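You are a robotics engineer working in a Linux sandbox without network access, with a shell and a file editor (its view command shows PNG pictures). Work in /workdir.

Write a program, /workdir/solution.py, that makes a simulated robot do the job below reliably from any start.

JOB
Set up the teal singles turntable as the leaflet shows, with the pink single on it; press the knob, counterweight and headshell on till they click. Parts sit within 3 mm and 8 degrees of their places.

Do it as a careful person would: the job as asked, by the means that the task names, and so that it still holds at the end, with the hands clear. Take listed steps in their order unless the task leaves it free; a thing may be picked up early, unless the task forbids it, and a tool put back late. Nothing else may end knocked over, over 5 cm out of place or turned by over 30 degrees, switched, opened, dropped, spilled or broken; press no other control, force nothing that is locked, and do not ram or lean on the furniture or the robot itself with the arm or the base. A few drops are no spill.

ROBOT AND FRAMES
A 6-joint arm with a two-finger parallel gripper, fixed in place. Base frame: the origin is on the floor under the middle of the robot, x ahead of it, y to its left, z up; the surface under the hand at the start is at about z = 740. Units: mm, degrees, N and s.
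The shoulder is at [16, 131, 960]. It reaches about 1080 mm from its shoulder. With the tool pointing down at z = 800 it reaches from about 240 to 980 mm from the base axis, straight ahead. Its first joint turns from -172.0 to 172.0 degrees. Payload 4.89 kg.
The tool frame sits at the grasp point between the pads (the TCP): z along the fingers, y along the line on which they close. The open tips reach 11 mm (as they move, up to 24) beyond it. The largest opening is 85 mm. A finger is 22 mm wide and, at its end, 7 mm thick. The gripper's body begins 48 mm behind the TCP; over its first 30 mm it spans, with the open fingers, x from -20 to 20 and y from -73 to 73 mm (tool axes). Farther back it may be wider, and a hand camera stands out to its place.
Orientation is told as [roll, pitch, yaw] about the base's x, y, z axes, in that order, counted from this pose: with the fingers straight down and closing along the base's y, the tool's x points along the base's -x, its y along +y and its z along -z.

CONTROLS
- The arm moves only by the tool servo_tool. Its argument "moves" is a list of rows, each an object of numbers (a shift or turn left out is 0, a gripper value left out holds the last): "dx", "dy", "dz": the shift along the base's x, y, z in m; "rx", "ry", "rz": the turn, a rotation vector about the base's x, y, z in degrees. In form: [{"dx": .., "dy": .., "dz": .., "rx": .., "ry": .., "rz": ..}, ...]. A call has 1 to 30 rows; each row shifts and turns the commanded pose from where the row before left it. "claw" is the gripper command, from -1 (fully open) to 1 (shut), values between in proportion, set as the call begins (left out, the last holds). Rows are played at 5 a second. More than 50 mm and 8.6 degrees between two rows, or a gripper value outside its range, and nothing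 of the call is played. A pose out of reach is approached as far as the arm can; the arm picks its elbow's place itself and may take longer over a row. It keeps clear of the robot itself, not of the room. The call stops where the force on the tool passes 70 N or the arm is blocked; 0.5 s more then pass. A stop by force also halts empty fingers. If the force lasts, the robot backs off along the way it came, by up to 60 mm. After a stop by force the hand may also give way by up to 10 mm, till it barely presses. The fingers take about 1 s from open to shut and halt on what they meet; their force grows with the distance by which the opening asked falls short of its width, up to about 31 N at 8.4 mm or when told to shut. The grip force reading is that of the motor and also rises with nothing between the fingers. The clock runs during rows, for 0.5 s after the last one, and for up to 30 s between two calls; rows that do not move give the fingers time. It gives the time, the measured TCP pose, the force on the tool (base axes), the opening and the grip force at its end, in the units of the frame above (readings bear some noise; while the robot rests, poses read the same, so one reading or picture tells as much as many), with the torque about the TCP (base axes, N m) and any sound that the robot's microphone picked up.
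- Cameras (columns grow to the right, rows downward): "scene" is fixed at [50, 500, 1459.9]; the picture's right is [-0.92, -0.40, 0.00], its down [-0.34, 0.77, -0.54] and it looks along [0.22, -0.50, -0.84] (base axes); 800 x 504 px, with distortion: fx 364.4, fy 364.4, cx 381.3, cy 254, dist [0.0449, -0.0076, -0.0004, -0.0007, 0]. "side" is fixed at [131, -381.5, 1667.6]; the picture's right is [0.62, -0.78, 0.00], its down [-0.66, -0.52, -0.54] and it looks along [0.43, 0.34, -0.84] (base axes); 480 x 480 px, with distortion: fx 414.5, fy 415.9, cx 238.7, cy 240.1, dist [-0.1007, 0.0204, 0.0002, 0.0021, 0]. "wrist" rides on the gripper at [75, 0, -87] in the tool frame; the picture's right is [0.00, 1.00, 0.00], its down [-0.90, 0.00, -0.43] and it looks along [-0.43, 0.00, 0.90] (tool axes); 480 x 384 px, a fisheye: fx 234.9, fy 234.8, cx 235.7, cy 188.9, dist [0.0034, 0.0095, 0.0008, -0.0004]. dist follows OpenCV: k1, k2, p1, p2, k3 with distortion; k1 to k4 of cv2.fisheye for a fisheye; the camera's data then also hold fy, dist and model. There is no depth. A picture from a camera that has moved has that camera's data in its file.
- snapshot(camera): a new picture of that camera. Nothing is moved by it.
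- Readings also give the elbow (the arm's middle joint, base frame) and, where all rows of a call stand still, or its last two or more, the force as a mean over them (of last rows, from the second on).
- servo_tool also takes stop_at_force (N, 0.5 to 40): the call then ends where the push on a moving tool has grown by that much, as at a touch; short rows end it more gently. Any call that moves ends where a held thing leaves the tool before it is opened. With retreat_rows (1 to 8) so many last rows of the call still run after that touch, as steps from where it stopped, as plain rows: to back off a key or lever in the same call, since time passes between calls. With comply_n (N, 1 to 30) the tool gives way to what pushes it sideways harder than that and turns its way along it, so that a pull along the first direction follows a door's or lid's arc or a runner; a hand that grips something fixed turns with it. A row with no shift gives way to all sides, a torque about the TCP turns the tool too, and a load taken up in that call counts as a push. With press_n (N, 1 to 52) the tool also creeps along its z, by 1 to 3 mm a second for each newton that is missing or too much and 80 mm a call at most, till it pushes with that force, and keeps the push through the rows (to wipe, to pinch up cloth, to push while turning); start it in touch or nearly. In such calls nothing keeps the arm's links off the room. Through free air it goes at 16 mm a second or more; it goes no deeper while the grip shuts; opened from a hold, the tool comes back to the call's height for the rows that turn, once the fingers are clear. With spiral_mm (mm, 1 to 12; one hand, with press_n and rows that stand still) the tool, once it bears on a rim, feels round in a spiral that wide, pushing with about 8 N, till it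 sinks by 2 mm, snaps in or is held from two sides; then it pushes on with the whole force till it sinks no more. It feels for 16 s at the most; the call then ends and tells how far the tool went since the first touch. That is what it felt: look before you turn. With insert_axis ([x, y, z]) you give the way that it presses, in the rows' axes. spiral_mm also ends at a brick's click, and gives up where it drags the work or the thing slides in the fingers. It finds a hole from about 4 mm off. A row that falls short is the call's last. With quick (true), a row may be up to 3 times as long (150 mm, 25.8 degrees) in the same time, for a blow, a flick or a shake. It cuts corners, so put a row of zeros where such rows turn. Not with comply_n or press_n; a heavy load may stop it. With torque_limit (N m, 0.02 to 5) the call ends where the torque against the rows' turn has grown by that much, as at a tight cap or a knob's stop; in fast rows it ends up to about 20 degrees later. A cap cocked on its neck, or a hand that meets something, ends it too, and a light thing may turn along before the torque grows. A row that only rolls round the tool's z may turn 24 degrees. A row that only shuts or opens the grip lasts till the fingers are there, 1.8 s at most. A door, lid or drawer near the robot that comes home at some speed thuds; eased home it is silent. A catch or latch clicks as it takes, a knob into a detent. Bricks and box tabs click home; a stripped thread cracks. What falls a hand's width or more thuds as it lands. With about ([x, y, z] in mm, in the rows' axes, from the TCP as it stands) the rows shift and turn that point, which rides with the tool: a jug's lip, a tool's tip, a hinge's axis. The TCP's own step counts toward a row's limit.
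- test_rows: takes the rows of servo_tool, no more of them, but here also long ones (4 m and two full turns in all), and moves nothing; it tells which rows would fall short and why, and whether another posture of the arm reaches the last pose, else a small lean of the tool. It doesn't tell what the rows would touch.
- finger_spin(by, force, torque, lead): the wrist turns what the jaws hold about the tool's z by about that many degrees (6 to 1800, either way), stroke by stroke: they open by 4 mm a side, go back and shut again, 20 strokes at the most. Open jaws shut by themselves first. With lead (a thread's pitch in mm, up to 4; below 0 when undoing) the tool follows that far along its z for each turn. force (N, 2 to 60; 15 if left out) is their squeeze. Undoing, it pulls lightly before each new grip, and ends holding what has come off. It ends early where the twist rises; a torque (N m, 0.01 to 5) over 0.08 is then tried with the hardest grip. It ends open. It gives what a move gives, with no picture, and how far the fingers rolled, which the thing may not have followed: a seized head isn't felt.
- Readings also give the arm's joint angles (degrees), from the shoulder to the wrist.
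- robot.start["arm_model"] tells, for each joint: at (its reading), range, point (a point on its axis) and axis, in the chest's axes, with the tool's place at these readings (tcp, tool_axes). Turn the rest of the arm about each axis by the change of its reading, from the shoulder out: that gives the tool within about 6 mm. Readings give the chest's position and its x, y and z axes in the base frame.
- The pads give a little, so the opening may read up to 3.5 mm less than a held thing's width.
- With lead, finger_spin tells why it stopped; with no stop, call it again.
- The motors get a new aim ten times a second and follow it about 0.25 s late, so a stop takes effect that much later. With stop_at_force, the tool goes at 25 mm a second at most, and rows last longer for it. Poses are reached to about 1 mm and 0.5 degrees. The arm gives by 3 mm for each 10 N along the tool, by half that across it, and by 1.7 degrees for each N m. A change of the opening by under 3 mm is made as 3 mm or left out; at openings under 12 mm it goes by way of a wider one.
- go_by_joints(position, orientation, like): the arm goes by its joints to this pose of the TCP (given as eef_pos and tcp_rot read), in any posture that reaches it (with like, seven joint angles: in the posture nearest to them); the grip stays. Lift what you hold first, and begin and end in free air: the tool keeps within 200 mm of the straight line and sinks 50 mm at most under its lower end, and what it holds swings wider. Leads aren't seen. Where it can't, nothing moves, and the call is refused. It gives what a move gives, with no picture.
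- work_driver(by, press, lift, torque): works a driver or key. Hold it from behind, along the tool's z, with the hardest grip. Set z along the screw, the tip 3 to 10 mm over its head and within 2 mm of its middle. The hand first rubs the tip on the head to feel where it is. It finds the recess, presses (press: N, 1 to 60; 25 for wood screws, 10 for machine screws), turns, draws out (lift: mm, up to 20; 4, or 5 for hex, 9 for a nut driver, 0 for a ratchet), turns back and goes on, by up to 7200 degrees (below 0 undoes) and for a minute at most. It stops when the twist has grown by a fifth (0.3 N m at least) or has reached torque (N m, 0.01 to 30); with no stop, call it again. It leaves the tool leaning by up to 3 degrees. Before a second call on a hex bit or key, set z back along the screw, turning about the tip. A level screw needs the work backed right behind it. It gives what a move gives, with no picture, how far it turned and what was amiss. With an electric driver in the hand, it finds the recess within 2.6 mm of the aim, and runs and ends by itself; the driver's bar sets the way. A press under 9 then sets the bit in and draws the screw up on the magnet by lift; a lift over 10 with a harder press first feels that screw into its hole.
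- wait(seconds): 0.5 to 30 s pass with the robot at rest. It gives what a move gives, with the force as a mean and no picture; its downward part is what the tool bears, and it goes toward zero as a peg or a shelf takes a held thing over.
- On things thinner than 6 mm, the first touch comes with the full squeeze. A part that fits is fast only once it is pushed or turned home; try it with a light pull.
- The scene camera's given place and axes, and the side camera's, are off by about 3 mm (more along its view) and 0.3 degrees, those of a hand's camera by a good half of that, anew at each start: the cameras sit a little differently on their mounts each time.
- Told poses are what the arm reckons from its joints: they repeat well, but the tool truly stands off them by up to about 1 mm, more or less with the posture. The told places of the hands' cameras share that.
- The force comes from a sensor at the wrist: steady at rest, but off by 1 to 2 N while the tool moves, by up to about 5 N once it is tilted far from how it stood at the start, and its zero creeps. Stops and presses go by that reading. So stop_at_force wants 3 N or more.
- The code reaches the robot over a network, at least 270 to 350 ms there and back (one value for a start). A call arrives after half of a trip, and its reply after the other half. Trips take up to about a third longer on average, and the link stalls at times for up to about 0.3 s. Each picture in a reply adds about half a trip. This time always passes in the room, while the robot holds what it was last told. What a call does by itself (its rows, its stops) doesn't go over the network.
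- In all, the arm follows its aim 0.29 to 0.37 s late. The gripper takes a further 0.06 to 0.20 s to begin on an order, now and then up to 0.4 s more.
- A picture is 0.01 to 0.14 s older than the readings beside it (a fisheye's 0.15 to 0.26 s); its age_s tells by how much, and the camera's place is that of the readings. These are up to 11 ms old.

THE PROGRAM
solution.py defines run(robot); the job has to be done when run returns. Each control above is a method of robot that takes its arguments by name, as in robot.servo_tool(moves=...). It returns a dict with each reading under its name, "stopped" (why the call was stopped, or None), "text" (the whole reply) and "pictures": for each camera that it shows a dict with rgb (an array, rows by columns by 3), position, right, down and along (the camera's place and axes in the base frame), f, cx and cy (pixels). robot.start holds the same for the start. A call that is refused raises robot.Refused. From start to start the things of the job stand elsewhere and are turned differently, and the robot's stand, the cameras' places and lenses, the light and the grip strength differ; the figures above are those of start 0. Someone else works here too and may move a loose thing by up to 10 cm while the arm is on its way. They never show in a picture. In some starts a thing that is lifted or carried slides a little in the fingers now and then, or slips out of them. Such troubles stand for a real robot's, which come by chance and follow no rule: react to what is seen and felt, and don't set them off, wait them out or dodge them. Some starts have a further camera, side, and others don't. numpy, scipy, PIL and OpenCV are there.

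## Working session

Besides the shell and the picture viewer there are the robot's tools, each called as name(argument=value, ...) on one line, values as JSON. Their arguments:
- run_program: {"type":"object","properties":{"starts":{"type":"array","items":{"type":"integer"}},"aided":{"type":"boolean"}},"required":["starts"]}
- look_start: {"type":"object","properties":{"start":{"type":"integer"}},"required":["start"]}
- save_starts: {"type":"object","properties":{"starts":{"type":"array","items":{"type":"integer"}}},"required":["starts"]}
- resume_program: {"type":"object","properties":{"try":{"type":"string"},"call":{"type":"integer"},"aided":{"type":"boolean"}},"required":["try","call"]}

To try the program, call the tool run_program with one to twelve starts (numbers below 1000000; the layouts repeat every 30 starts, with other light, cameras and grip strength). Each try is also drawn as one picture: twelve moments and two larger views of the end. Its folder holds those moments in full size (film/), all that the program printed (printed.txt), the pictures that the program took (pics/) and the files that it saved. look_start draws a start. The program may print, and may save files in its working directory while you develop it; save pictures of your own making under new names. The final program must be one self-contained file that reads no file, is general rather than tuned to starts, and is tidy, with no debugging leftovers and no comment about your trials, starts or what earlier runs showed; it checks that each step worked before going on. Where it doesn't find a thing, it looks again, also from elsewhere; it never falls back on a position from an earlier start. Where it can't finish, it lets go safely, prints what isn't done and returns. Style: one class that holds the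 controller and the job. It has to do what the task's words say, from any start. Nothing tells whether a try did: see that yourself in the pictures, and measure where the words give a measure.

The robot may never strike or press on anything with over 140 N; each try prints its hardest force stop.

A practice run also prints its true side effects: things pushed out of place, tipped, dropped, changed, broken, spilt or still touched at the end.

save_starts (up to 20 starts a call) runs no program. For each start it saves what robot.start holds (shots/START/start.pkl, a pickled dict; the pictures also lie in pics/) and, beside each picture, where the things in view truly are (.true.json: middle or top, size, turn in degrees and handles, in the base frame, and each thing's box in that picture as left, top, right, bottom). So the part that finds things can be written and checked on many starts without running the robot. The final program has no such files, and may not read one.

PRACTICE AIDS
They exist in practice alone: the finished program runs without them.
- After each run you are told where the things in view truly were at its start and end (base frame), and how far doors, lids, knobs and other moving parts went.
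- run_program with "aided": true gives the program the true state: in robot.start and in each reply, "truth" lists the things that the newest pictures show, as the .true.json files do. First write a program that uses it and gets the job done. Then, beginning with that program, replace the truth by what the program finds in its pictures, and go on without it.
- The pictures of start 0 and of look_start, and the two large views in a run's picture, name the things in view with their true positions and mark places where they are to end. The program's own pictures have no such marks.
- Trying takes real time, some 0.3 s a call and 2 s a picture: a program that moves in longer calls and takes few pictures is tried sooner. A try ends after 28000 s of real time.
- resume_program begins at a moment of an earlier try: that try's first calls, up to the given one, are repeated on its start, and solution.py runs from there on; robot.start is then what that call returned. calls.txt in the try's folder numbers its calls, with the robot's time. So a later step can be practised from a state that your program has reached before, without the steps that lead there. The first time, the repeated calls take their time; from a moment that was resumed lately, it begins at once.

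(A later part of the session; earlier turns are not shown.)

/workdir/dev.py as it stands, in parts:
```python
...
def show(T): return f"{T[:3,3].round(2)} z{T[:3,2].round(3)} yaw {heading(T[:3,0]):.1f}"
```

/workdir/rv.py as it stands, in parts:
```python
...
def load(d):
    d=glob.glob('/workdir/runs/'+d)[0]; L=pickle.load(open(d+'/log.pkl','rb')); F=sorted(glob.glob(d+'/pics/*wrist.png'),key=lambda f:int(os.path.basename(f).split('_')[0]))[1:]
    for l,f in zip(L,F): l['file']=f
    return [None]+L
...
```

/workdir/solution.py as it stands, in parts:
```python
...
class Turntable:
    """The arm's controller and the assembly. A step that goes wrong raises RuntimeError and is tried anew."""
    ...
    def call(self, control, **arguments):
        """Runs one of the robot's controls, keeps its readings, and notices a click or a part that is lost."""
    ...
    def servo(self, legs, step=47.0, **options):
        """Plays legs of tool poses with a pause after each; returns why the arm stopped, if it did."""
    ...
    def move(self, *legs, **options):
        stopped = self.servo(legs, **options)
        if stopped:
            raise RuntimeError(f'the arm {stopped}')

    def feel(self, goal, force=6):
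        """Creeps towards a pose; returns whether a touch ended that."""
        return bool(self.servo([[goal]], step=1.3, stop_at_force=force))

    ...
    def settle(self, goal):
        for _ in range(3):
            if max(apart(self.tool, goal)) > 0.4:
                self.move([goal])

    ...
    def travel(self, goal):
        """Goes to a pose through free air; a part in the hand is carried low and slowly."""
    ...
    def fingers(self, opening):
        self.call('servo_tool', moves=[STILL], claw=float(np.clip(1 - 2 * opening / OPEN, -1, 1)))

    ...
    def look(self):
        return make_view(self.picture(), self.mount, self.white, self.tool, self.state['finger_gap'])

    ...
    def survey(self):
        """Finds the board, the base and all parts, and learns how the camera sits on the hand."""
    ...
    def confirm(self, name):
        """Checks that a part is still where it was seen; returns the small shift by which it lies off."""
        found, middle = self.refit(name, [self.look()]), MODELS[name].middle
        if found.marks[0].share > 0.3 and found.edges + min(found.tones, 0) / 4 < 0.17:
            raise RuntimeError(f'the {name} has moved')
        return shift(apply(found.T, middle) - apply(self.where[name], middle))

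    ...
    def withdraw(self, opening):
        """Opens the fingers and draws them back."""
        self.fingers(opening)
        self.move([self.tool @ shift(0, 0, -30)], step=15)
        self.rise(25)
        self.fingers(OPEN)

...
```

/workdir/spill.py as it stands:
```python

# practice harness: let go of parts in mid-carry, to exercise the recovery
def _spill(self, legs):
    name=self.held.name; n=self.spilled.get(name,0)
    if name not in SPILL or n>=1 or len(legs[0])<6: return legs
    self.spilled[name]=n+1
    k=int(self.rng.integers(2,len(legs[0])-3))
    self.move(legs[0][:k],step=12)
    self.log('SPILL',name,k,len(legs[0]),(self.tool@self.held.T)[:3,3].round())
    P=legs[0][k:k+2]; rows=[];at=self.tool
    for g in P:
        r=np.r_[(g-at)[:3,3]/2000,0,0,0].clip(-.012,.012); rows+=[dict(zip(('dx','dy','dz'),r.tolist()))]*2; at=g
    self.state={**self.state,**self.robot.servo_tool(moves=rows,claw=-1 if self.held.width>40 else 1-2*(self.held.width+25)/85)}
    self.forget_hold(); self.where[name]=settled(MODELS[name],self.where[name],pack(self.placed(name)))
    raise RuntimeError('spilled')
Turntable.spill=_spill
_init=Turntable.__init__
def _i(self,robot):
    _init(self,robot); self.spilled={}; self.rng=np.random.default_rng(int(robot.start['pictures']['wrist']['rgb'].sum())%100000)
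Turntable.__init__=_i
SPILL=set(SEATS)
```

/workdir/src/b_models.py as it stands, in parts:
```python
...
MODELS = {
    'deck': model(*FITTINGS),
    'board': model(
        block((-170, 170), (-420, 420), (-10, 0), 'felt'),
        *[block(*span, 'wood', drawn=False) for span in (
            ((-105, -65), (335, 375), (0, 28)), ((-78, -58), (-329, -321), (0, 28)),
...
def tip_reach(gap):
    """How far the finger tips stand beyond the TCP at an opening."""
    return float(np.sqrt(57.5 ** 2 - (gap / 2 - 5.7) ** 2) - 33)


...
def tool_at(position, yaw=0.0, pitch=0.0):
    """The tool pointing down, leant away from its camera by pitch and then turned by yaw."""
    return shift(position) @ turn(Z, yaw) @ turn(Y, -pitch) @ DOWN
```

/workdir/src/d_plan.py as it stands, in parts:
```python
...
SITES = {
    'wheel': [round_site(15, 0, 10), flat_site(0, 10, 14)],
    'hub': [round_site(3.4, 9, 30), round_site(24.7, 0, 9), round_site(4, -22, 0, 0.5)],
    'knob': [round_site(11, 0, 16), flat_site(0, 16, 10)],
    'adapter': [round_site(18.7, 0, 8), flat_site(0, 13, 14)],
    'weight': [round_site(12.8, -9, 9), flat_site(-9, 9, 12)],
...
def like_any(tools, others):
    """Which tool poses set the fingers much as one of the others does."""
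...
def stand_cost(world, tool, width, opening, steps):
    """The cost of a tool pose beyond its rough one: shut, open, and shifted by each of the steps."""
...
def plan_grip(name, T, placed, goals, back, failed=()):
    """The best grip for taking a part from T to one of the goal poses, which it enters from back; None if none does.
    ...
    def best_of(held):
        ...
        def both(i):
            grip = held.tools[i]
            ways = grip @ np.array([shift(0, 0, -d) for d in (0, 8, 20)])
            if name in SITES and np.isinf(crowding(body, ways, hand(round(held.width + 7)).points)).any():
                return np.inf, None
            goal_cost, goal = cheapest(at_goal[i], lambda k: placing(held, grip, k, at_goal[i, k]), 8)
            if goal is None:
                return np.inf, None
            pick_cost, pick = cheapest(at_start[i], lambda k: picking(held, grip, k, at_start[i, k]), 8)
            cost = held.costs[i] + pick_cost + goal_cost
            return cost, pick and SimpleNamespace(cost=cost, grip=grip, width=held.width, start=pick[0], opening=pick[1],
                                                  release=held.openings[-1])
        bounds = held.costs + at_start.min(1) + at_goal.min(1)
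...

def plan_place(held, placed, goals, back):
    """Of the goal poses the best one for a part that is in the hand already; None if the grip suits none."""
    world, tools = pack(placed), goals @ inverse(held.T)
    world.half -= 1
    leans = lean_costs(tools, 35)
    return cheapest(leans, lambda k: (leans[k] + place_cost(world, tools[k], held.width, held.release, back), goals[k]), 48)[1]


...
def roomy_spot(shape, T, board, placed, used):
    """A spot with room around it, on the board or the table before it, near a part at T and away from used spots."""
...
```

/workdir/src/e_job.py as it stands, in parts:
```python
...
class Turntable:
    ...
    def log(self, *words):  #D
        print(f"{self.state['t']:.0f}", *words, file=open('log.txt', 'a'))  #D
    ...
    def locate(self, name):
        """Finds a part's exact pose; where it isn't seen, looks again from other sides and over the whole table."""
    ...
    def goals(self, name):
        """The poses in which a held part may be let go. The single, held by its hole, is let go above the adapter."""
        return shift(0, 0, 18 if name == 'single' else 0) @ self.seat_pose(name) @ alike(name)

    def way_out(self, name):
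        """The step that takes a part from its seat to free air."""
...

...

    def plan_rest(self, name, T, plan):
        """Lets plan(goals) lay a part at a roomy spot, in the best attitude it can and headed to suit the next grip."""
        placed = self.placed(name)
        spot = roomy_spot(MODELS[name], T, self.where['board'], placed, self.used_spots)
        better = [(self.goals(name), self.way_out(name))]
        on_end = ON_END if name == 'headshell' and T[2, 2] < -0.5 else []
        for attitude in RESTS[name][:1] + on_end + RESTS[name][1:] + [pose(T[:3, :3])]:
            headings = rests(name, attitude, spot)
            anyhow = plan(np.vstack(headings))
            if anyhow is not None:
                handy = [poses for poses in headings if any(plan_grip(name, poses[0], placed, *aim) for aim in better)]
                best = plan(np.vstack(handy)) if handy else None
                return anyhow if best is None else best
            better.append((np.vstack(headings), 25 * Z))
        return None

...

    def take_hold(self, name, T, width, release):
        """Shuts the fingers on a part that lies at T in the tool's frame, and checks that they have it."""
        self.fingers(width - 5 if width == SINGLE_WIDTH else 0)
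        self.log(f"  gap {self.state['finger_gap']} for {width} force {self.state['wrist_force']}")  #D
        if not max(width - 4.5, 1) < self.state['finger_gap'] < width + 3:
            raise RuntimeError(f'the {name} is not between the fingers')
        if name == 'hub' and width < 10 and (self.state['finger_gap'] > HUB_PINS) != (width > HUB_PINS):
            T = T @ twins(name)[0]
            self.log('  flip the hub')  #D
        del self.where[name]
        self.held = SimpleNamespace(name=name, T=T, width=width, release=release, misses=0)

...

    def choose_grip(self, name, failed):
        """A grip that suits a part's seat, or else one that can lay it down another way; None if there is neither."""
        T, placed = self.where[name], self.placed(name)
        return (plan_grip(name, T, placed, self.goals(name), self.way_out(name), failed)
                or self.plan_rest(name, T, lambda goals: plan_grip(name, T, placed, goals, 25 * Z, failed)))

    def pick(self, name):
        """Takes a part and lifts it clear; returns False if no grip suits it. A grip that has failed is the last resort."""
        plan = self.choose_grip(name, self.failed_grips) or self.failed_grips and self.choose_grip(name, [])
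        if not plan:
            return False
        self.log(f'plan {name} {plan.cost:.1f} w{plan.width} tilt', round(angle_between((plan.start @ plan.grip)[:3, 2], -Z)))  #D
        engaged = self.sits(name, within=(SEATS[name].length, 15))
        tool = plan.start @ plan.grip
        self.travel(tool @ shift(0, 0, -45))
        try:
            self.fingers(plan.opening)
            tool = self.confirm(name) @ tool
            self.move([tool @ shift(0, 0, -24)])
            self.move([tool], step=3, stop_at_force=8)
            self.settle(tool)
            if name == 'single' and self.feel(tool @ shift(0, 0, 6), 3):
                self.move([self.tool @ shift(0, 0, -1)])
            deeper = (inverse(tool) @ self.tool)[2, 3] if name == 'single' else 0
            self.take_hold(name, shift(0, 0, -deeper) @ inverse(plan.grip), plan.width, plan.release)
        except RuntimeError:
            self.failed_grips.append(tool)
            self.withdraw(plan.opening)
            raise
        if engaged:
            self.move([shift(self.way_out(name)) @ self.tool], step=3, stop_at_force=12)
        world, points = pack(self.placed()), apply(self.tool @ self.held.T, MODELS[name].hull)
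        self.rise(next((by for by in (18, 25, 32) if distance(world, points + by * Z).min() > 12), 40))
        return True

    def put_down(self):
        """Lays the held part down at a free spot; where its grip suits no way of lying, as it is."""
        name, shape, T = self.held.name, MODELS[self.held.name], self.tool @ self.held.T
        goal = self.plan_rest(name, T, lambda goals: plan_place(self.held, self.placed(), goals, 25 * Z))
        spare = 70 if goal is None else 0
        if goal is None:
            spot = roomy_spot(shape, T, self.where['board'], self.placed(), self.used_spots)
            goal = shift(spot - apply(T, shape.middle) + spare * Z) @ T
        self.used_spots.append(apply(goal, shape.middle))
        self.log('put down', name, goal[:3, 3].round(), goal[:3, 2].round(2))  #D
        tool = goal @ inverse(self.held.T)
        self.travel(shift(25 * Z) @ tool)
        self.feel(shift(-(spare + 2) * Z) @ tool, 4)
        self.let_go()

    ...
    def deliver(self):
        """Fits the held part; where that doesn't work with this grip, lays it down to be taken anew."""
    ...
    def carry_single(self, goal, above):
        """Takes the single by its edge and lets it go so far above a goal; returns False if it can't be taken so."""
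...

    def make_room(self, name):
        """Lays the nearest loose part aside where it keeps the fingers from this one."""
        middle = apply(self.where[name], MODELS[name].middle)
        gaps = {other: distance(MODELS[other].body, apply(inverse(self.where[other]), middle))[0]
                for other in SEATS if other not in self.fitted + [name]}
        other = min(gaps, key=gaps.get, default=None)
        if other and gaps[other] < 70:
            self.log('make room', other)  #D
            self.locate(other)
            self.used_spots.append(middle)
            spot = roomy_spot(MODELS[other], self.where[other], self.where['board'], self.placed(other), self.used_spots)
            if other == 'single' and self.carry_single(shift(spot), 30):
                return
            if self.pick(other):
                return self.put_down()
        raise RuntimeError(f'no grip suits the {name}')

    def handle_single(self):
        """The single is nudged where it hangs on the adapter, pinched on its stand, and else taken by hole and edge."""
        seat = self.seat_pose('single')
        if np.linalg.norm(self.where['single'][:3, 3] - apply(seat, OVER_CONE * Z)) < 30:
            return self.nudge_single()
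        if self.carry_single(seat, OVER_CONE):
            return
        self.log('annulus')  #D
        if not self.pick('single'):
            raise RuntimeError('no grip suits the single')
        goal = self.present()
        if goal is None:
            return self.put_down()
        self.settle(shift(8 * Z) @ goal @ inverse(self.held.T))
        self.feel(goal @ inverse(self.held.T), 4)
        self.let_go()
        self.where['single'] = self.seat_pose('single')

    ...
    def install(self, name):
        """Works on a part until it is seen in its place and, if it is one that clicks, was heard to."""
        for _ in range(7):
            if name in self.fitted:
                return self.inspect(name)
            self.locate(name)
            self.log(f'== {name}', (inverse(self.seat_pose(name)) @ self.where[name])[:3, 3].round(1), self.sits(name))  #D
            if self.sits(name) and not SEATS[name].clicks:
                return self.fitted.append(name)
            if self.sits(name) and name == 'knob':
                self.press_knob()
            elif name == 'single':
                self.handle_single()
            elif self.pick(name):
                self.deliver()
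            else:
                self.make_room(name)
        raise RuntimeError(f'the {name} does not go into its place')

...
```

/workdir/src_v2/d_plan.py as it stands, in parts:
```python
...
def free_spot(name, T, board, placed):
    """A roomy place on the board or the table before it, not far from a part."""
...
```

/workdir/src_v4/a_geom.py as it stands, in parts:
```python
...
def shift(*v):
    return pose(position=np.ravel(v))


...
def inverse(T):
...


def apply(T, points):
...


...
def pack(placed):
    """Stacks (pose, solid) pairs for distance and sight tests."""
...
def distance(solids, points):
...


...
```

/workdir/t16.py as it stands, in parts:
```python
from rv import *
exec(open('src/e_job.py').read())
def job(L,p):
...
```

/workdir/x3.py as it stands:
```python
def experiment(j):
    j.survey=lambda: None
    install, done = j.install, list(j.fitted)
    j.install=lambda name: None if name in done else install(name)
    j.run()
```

View /workdir/v/s.png

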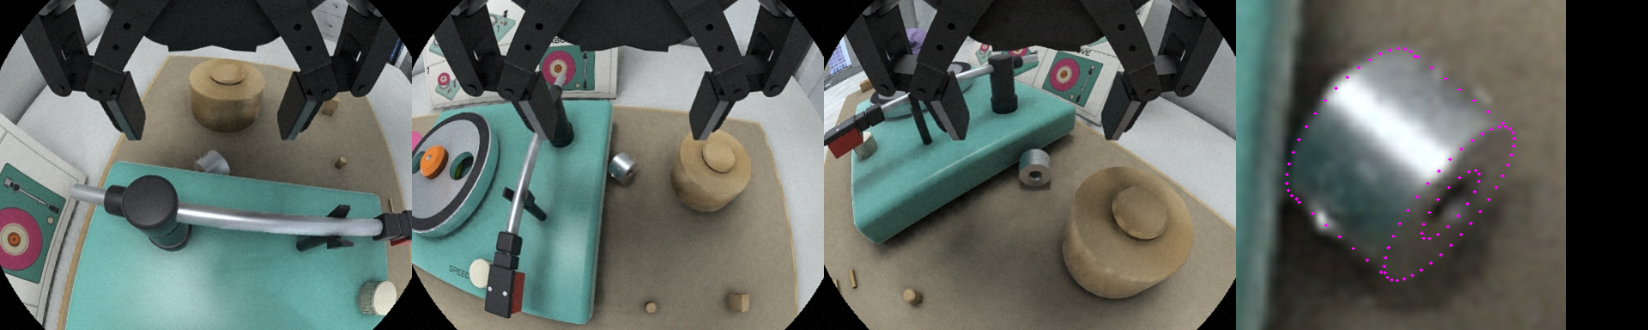

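```bash
cd /workdir && python - <<'E'
p='src/e_job.py'; s=open(p).read()
def rep(a,b):
    global s
    assert s.count(a)==1,(s.count(a),a)
    s=s.replace(a,b)
a=s.index("    def choose_grip(self"); b=s.index("        self.log(f'plan {name} {plan.cost")
s=s[:a]+'''    def choose_grip(self, name):
        """A grip that suits a part's seat, or else one that can lay it down another way; None if there is neither.

        A grip that has failed before is the last resort.
        """
        T, placed = self.where[name], self.placed(name)

        def plan(failed):
            return (plan_grip(name, T, placed, self.goals(name), self.way_out(name), failed)
                    or self.plan_rest(name, T, lambda goals: plan_grip(name, T, placed, goals, 25 * Z, failed)))
        return plan(self.failed_grips) or (plan([]) if self.failed_grips else None)

    def pick(self, name, plan):
        """Takes a part as planned and lifts it clear."""
        if plan is None:
            raise RuntimeError(f'no grip suits the {name}')
'''+s[b:]
rep('''> 12), 40))
        return True
''','''> 12), 40))
''')
rep('''    def take_hold(self, name, T, width, release):
        """Shuts the fingers on a part that lies at T in the tool's frame, and checks that they have it."""''','''    def take_hold(self, name, T, width, release, give=4.5):
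        """Shuts the fingers on a part that lies at T in the tool's frame, and checks by their gap that they have it."""''')
rep("max(width - 4.5, 1)","max(width - give, 1)")
rep("inverse(plan.grip), plan.width, plan.release)","inverse(plan.grip), plan.width, plan.release, plan.give)")
a=s.index("    def make_room(self"); b=s.index("    def handle_single(self")
s=s[:a]+'''    def make_room(self, name):
        """Lifts a part out of a corner where no grip suits it, or else lays the nearest loose part aside."""
        middle = apply(self.where[name], MODELS[name].middle)
        self.used_spots.append(middle)
        plan = plan_grab(name, self.where[name], self.placed(name), self.failed_grips)
        gaps = {other: distance(MODELS[other].body, apply(inverse(self.where[other]), middle))[0]
                for other in SEATS if other not in self.fitted + [name]}
        self.log('make room', plan and plan.width, gaps)  #D
        if plan is None and min(gaps.values(), default=np.inf) < 70:
            name = min(gaps, key=gaps.get)
            self.locate(name)
            if name == 'single' and self.carry_single(shift(self.free_spot(name, self.where[name])), 30):
                return
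            plan = self.choose_grip(name)
        self.pick(name, plan)
        self.put_down()

'''+s[b:]
rep('''        if not self.pick('single'):
            raise RuntimeError('no grip suits the single')
''','''        self.pick('single', self.choose_grip('single'))
''')
rep('''            elif self.pick(name):
                self.deliver()
''','''            elif plan := self.choose_grip(name):
                self.pick(name, plan)
                self.deliver()
''')
rep('''    def plan_rest(self, name, T, plan):
''','''    def free_spot(self, name, T):
        return roomy_spot(MODELS[name], T, self.where['board'], self.placed(name), self.used_spots)

    def plan_rest(self, name, T, plan):
''')
rep('''        placed = self.placed(name)
        spot = roomy_spot(MODELS[name], T, self.where['board'], placed, self.used_spots)
''','''        placed, spot = self.placed(name), self.free_spot(name, T)
''')
rep('''            spot = roomy_spot(shape, T, self.where['board'], self.placed(), self.used_spots)
            goal = shift(spot - apply(T, shape.middle) + spare * Z) @ T
''','''            goal = shift(self.free_spot(name, T) - apply(T, shape.middle) + spare * Z) @ T
''')
open(p,'w').write(s)
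p='src/d_plan.py'; s=open(p).read()
rep("release=held.openings[-1])","release=held.openings[-1], give=4.5)")
rep('''def plan_place(''','''def plan_grab(name, T, placed, failed):
    """A grip wherever there is room for the fingers, in which a small part may turn as they shut; None if there is none."""
    world, shape, best = pack(placed), MODELS[name], SimpleNamespace(cost=np.inf)
    for pitch, aside, depth, yaw in product((0, -25, 25), (0, -5, 5), (6, 2), range(0, 360, 10)) if name in SITES else ():
        tool = tool_at(apply(T, shape.heart), yaw, pitch) @ shift(aside, 0, 0)
        x, y, _ = apply(inverse(tool) @ T, shape.hull).T
        between = y[np.abs(x) < 12]
        width = np.ptp(between)
        cost = width / 10 + abs(aside) / 5 + abs(pitch) / 40 - depth / 4
        if width < 70 and cost < best.cost and not like_any(tool, failed):
            tool = tool @ shift(0, between.min() + width / 2, depth - tip_reach(width))
            cost += stand_cost(world, tool, 0.8 * width, width + 9, [-d * tool[:3, 2] for d in (12, 25, 45)])
            if cost < best.cost:
                best = SimpleNamespace(cost=cost, grip=inverse(T) @ tool, width=width, start=T, opening=width + 9,
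                                       release=width + 9, give=width)
    return best if best.cost < np.inf else None


def plan_place(''')
open(p,'w').write(s)
E
cat > t23.py <<'E'
from t16 import *
for r,p in (('023_start113',23),('020_start113',185)):
    L=load(r); j=job(L,p); name='weight'; t=time.time(); T=j.where[name]
    g=plan_grab(name,T,j.placed(name),[]); print(g and (g.cost,g.width,show(g.start@g.grip)),time.time()-t)
L=load('020_start111'); j=job(L,205); print(L[205]['truth']['weight'])
E
python t23.py; python build.py resume 023_start113 10 x3.py
```

```text
(np.float64(2.0764628129835785), np.float64(31.22422519052739), '[ 772.78 -211.19  779.99] z[ 0. -0. -1.] yaw -90.0') 0.83062744140625
None 2.814058542251587
{'name': 'tonearm counterweight', 'centre': [811.0, -148.0, 763.0], 'size': [26.0, 26.0, 18.0], 'yaw': 99.0, 'tilt': 90, 'foot_top_z': [750.0, 776.0]}
call 641 offset 184 ['wheel', 'hub', 'platter', 'knob', 'adapter', 'tonearm', 'headshell']
1992 lines
```

```bash
cd /workdir && python build.py resume 020_start113 184 x3.py
```

```text
call 606 offset 0 ['wheel', 'hub', 'platter', 'knob', 'adapter', 'tonearm', 'headshell']
1992 lines
```

resume_program(try="runs/020_start113", call=606, aided=true)

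```text
start 113: the program ran to its end; ended at 2473 s after 465 calls; force stops 0; side effects: none; picture: runs/024_start113/film.png
truly, at the start (base frame, mm): singles turntable middle [735.0, -56.0, 794.0], turned -89.0 degrees; spindle hub middle [631.0, 404.0, 778.0], turned 47.0 degrees; drive wheel middle [542.0, 376.0, 755.0], turned -15.0 degrees; small platter middle [770.0, 285.0, 758.0], turned -82.0 degrees; centre adapter middle [561.0, 212.0, 756.0], turned -142.0 degrees; pink vinyl single middle [772.0, -300.0, 796.0], turned -90.0 degrees; short tonearm middle [506.0, -446.0, 752.0], turned -99.0 degrees; red headshell middle [580.0, -304.0, 758.0], turned -10.0 degrees; tonearm counterweight middle [582.0, -205.0, 763.0], turned 0.0 degrees; cream speed knob middle [521.0, -377.0, 748.0], turned -108.0 degrees
truly, at the end (base frame, mm): singles turntable middle [735.0, -56.0, 794.0], turned -89.0 degrees; small platter middle [735.0, -16.0, 802.0], turned -89.0 degrees; centre adapter middle [734.0, -16.0, 816.0], turned 146.0 degrees; pink vinyl single middle [754.0, 314.0, 751.0], turned -57.0 degrees; short tonearm middle [744.0, -151.0, 822.0], turned -89.0 degrees; red headshell middle [656.0, -153.0, 829.0], turned -89.0 degrees; tonearm counterweight middle [816.0, -149.0, 833.0], turned 91.0 degrees; cream speed knob middle [650.0, -115.0, 798.0], turned -131.0 degrees; beige felt board middle [710.0, 0.0, 770.0], turned -90.0 degrees; turntable leaflet middle [997.0, 19.0, 873.0], turned -90.0 degrees; lilac t-shirt middle [818.0, 658.0, 784.0], its own corners (two of the hem, then the upper outer ends) [[912.0, 666.0, 743.0], [807.0, 639.0, 742.0], [898.0, 787.0, 752.0], [887.0, 598.0, 741.0]], the middle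 of its top edge [708.0, 690.0, 744.0], 12% lying open
Not done: single (the single slipped out of the fingers).
```

```bash
cd /workdir && grep -E "==|plan|put down|!!| at |gap|thud|missed|room|annulus|snap|flip" runs/024_start113/log.txt | cut -c1-150 | head -40
```

```text
1420   weight p3 at [ 773.  -211.5  762.4] tilt 90 s0.5 t-0.12 e0.39 0.5/0.50 1.0/0.36 0.5/0.50 err [-0.  -0.5 -0.6] tt90
1420 == weight [ 61.1  70.3 -44. ] False
1420 make room None {'single': np.float64(52.908194440631505)}
1459   single p6 at [ 727.1 -307.7  790.1] tilt 27 s4.2 t0.77 e0.75 1.0/0.76 1.0/0.83 1.0/0.83 err [0.1 0.3 0.1] tt27
1459 plan single 0.4 w72 tilt 27
1475   gap 71.2 for 72 force [0.5, 1.0, -0.7]
1476 put down single [741. 225. 789.] [-0.29  0.34  0.89]
1516   weight p10 at [ 772.6 -211.3  762.7] tilt 90 s1.1 t0.06 e0.41 0.5/0.54 1.0/0.31 1.0/0.51 err [-0.4 -0.3 -0.3] tt90
1516 == weight [ 61.   70.  -44.4] False
1516 make room 31.223095818888396 {'single': np.float64(360.5459581384159)}
1516 plan weight 2.0 w31.223095818888396 tilt 0
1561   gap 31.2 for 31.223095818888396 force [-1.0, 0.8, 0.0]
1563 put down weight [ 486. -330.  753.] [ 0.5  -0.87  0.  ]
1625   weight p14 at [ 487.  -330.9  753.1] tilt 90 s0.6 t-0.05 e0.34 1.0/0.31 1.0/0.43 1.0/0.34 err [0.  0.1 0.1] tt90
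1625 == weight [ 177.6   78.9 -331.2] False
1625 plan weight 0.5 w25.6 tilt 0
1646   gap 25.5 for 25.6 force [-0.8, 0.7, 0.2]
1670   flip the weight
1697     heard: snap 25.5
1739   single p23 at [743.5 220.5 750.5] tilt 0 s4.6 t0.85 e0.75 1.0/0.82 1.0/0.79 1.0/0.80 err [ 0.5 -0.5 -0.5] tt0
1750   single p26 at [743.3 220.5 750.6] tilt 0 s4.3 t0.85 e0.74 1.0/0.79 1.0/0.80 1.0/0.79 err [ 0.3 -0.5 -0.4] tt0
1750 == single [-236.2   13.8  -60.3] False
1750 annulus
1750 plan single 0.8 w72 tilt 0
1772   gap 68.4 for 72 force [-1.3, 0.8, 7.5]
1774 lost at [743. 221. 767.]
1774 !! the single slipped out of the fingers
1827   single p39 at [742.9 221.9 750.5] tilt 0 s4.2 t0.85 e0.72 1.0/0.77 1.0/0.75 1.0/0.78 err [-0.1 -0.1 -0.5] tt0
1827 == single [-237.4   12.9  -60.1] False
1827 annulus
1827 plan single 0.8 w72 tilt 0
1851   gap 68.9 for 72 force [-1.7, 2.0, 6.7]
1852 lost at [742. 221. 767.]
1852 !! the single slipped out of the fingers
1905   single p52 at [743.6 219.8 750.6] tilt 0 s4.3 t0.85 e0.75 1.0/0.79 1.0/0.80 1.0/0.80 err [-0.4 -0.2 -0.4] tt0
1905 == single [-235.6   13.4  -59.9] False
1905 annulus
1905 plan single 0.8 w72 tilt 0
1925   gap 69.7 for 72 force [-3.6, 2.0, 11.3]
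1927 lost at [744. 220. 766.]
```

```bash
cd /workdir && cat > x4.py <<'E'
def run(robot):
    j=Turntable(robot)
    try:
        j.survey()
        j.locate('single')
        j.log('carry', j.carry_single(shift(j.where['board'][:3,3]*(1,1,0)+(-290,-150,740)), 30))
        for ask,back,touch in ((70.5,1,3),(69.5,2.5,3),(70.5,0,3),(69,0,8),(67,3,3),(71,2,3)):
            j.locate('single')
            plan=j.choose_grip('single'); tool=plan.start@plan.grip
            j.travel(tool@shift(0,0,-45)); j.fingers(76); tool=j.confirm('single')@tool
            j.move([tool@shift(0,0,-10)]); j.settle(tool@shift(0,0,-4))
            j.feel(tool@shift(0,0,8),touch); a=(inverse(tool)@j.tool)[2,3]; f=j.state['wrist_force']
            j.move([j.tool@shift(0,0,-back)])
            j.fingers(ask); j.call('wait',seconds=0.5)
            g,f2,gf=j.state['finger_gap'],j.state['wrist_force'],j.state['grip_force']
            T=j.tool
            s=j.servo([[shift(25*Z)@T]],step=3); j.call('wait',seconds=1); j.look()
            j.log('TRY',ask,back,touch,'depth',round(a,1),f,'gap',g,f2,gf,'after',j.state['finger_gap'],j.state['grip_force'],s and s[:60],j.truth['single']['centre'],j.truth['single']['tilt'])
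            j.servo([[T@shift(0,0,-1)]],step=3,stop_at_force=4); j.withdraw(79)
    except RuntimeError as e: j.log('!!',str(e))
    finally:
        import pickle; pickle.dump(j.pictures, open('log.pkl','wb'))
E
python build.py && cat x4.py >> solution.py
```

```text
1979 lines
```

run_program(starts=[0], aided=true)

```text
start 0: the program ran to its end; ended at 397 s after 194 calls; force stops 0; side effects: none; picture: runs/025_start0/film.png
truly, at the start (base frame, mm): singles turntable middle [718.0, 38.0, 794.0], turned -5.0 degrees; spindle hub middle [625.0, 405.0, 782.0], turned -90.0 degrees; drive wheel middle [618.0, 463.0, 755.0], turned -141.0 degrees; small platter middle [770.0, 335.0, 758.0], turned -82.0 degrees; centre adapter middle [572.0, 212.0, 756.0], turned -32.0 degrees; pink vinyl single middle [772.0, -250.0, 796.0], turned -90.0 degrees; short tonearm middle [609.0, -393.0, 752.0], turned 98.0 degrees; red headshell middle [580.0, -254.0, 758.0], turned -10.0 degrees; tonearm counterweight middle [582.0, -155.0, 763.0], turned 0.0 degrees; cream speed knob middle [511.0, -304.0, 748.0], turned -46.0 degrees
truly, at the end (base frame, mm): singles turntable middle [718.0, 38.0, 794.0], turned -5.0 degrees; spindle hub middle [625.0, 405.0, 782.0], turned -90.0 degrees; drive wheel middle [618.0, 463.0, 755.0], turned -141.0 degrees; small platter middle [770.0, 335.0, 758.0], turned -82.0 degrees; centre adapter middle [572.0, 212.0, 756.0], turned -32.0 degrees; pink vinyl single middle [410.0, -109.0, 741.0], turned -111.0 degrees; short tonearm middle [609.0, -393.0, 752.0], turned 98.0 degrees; red headshell middle [580.0, -254.0, 758.0], turned -10.0 degrees; tonearm counterweight middle [582.0, -155.0, 763.0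], turned 0.0 degrees; cream speed knob middle [511.0, -304.0, 748.0], turned -46.0 degrees; beige felt board middle [710.0, 50.0, 770.0], turned -90.0 degrees
```

```bash
cd /workdir && grep -E "TRY|carry|!!|doubt|plan|single p.* at|thud" runs/025_start0/log.txt | cut -c1-220
```

```text
19   single p6 at [ 771.6 -250.8  796.4] tilt 0 s3.1 t0.79 e0.68 0.4/0.76 0.9/0.76 0.6/0.73 0.6/0.70 0.0/0.00 err [-0.4 -0.8  0.4] tt0
63 doubtful []
79   single p13 at [ 771.6 -249.5  795.5] tilt 0 s4.0 t0.87 e0.71 1.0/0.78 1.0/0.75 1.0/0.76 err [-0.4  0.5 -0.5] tt0
79 plan single [(70, 11, 1, 90), (50, 24, 1, 90)]
140 carry True
151   single p19 at [ 412.8 -108.7  740.5] tilt 0 s3.9 t0.83 e0.65 1.0/0.69 1.0/0.68 1.0/0.70 err [-0.2  0.3 -0.5] tt0
176 TRY 70.5 1 3 depth 3.1 [-1.6, 0.3, 0.9] gap 71.3 [-0.7, -0.2, 1.4] 0.2 after 70.8 0.0 None [413.0, -109.0, 741.0] 0
195   single p24 at [ 412.7 -108.6  740.4] tilt 0 s3.9 t0.83 e0.66 1.0/0.71 1.0/0.72 1.0/0.68 err [-0.3  0.4 -0.6] tt0
217 TRY 69.5 2.5 3 depth 3.6 [-2.0, 0.6, 1.8] gap 69.6 [-1.4, 0.5, 3.0] 1.2 after 69.3 0.1 None [413.0, -109.0, 741.0] 0
236   single p29 at [ 412.5 -108.8  740.4] tilt 0 s3.9 t0.83 e0.66 1.0/0.69 1.0/0.72 1.0/0.71 err [-0.5  0.2 -0.6] tt0
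262 TRY 70.5 0 3 depth 3.3 [-2.1, 0.7, 1.6] gap 71.3 [-1.0, 2.0, 4.5] 2.4 after 70.5 0.1 None [411.0, -109.0, 741.0] 0
280   single p34 at [ 411.1 -108.5  740.4] tilt 0 s3.8 t0.82 e0.64 1.0/0.70 1.0/0.66 1.0/0.70 err [ 0.1  0.5 -0.6] tt0
304 TRY 69 0 8 depth 3.4 [-0.7, 0.5, 0.6] gap 70.8 [-1.1, 1.3, 5.2] 4.2 after 69.3 0.1 stopped in row 4: the held thing left the tool; the commande [410.0, -109.0, 741.0] 0
322   single p39 at [ 409.7 -108.4  740.5] tilt 0 s3.9 t0.83 e0.65 1.0/0.68 1.0/0.71 1.0/0.70 err [-0.3  0.6 -0.5] tt0
345 TRY 67 3 3 depth 3.3 [-0.3, 0.5, 0.0] gap 67.6 [-0.8, 0.7, 2.1] 1.5 after 67.3 0.1 None [410.0, -109.0, 741.0] 0
364   single p44 at [ 409.1 -108.4  740.7] tilt 0 s3.8 t0.82 e0.64 1.0/0.64 1.0/0.71 1.0/0.71 err [-0.9  0.6 -0.3] tt0
387 TRY 71 2 3 depth 3.7 [-0.4, -0.2, 0.0] gap 71.3 [-0.6, -0.2, -0.7] 0.3 after 71.3 0.0 None [410.0, -109.0, 741.0] 0
```

```bash
cd /workdir && ls && cat build.py && wc -l src/*.py
```

```text
build.py
camlib.py
collect.py
crop.py
data.py
dev.py
full.py
lg.py
lib0.py
meas.py
mont.py
pics
runs
rv.py
shots
solution.py
spill.py
src
src_old
src_v1
src_v2
src_v3
src_v4
start0
t1.py
t10.py
t11.py
t12.py
t13.py
t14.py
t15.py
t16.py
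t17.py
t18.py
t19.py
t2.py
t20.py
t21.py
t22.py
t23.py
t24.py
t3.py
t4.py
t5.py
t6.py
t7.py
t8.py
t9.py
tab.py
tones.pkl
up.py
v
x1.py
x2.py
x3.py
x4.py
"""build.py [final] | [resume RUN PIC [extra.py]]"""
import glob,sys,re,pickle
s=''.join(open(f).read() for f in sorted(glob.glob('/workdir/src/[a-e]_*.py')))
if 'final' in sys.argv: s=''.join(l for l in s.splitlines(True) if not l.rstrip().endswith('#D'))
else: s=s.replace('X, Y, Z = np.eye(3)\n','X, Y, Z = np.eye(3)\nnp.set_printoptions(suppress=True)\n')
if 'resume' in sys.argv:
    d=glob.glob('/workdir/runs/'+sys.argv[2])[0]; p=int(sys.argv[3]); L=pickle.load(open(d+'/log.pkl','rb'))
    snaps=[l.split()[0] for l in open(d+'/calls.txt') if 'snapshot' in l]; off=len(snaps)-len(L)
    st=L[min(p,len(L)-1)]; print('call',snaps[p-1+off],'offset',off,st.get('fitted'))
    s+=f'''
import pickle
def run(robot):
    j=Turntable(robot); st=pickle.loads({pickle.dumps({k:st.get(k) for k in ('where','mount','white','fitted')})!r})
    j.where,j.mount,j.white=st['where'],st['mount'],st['white']; j.fitted=st['fitted'] or []
    j.state=robot.wait(seconds=0.5)
    try: experiment(j)
    finally: pickle.dump(j.pictures, open('log.pkl', 'wb'))
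'''+(open(sys.argv[4]).read() if len(sys.argv)>4 else 'def experiment(j):\n    j.survey=lambda: None\n    j.run()\n')
if 'spill' in sys.argv: s+=open('/workdir/spill.py').read()
compile(s,'s','exec'); open('/workdir/solution.py','w').write(s); print(len(s.splitlines()),'lines')
   222 src/a_geom.py
   144 src/b_models.py
   464 src/c_vision.py
   367 src/d_plan.py
   781 src/e_job.py
  1978 total
```

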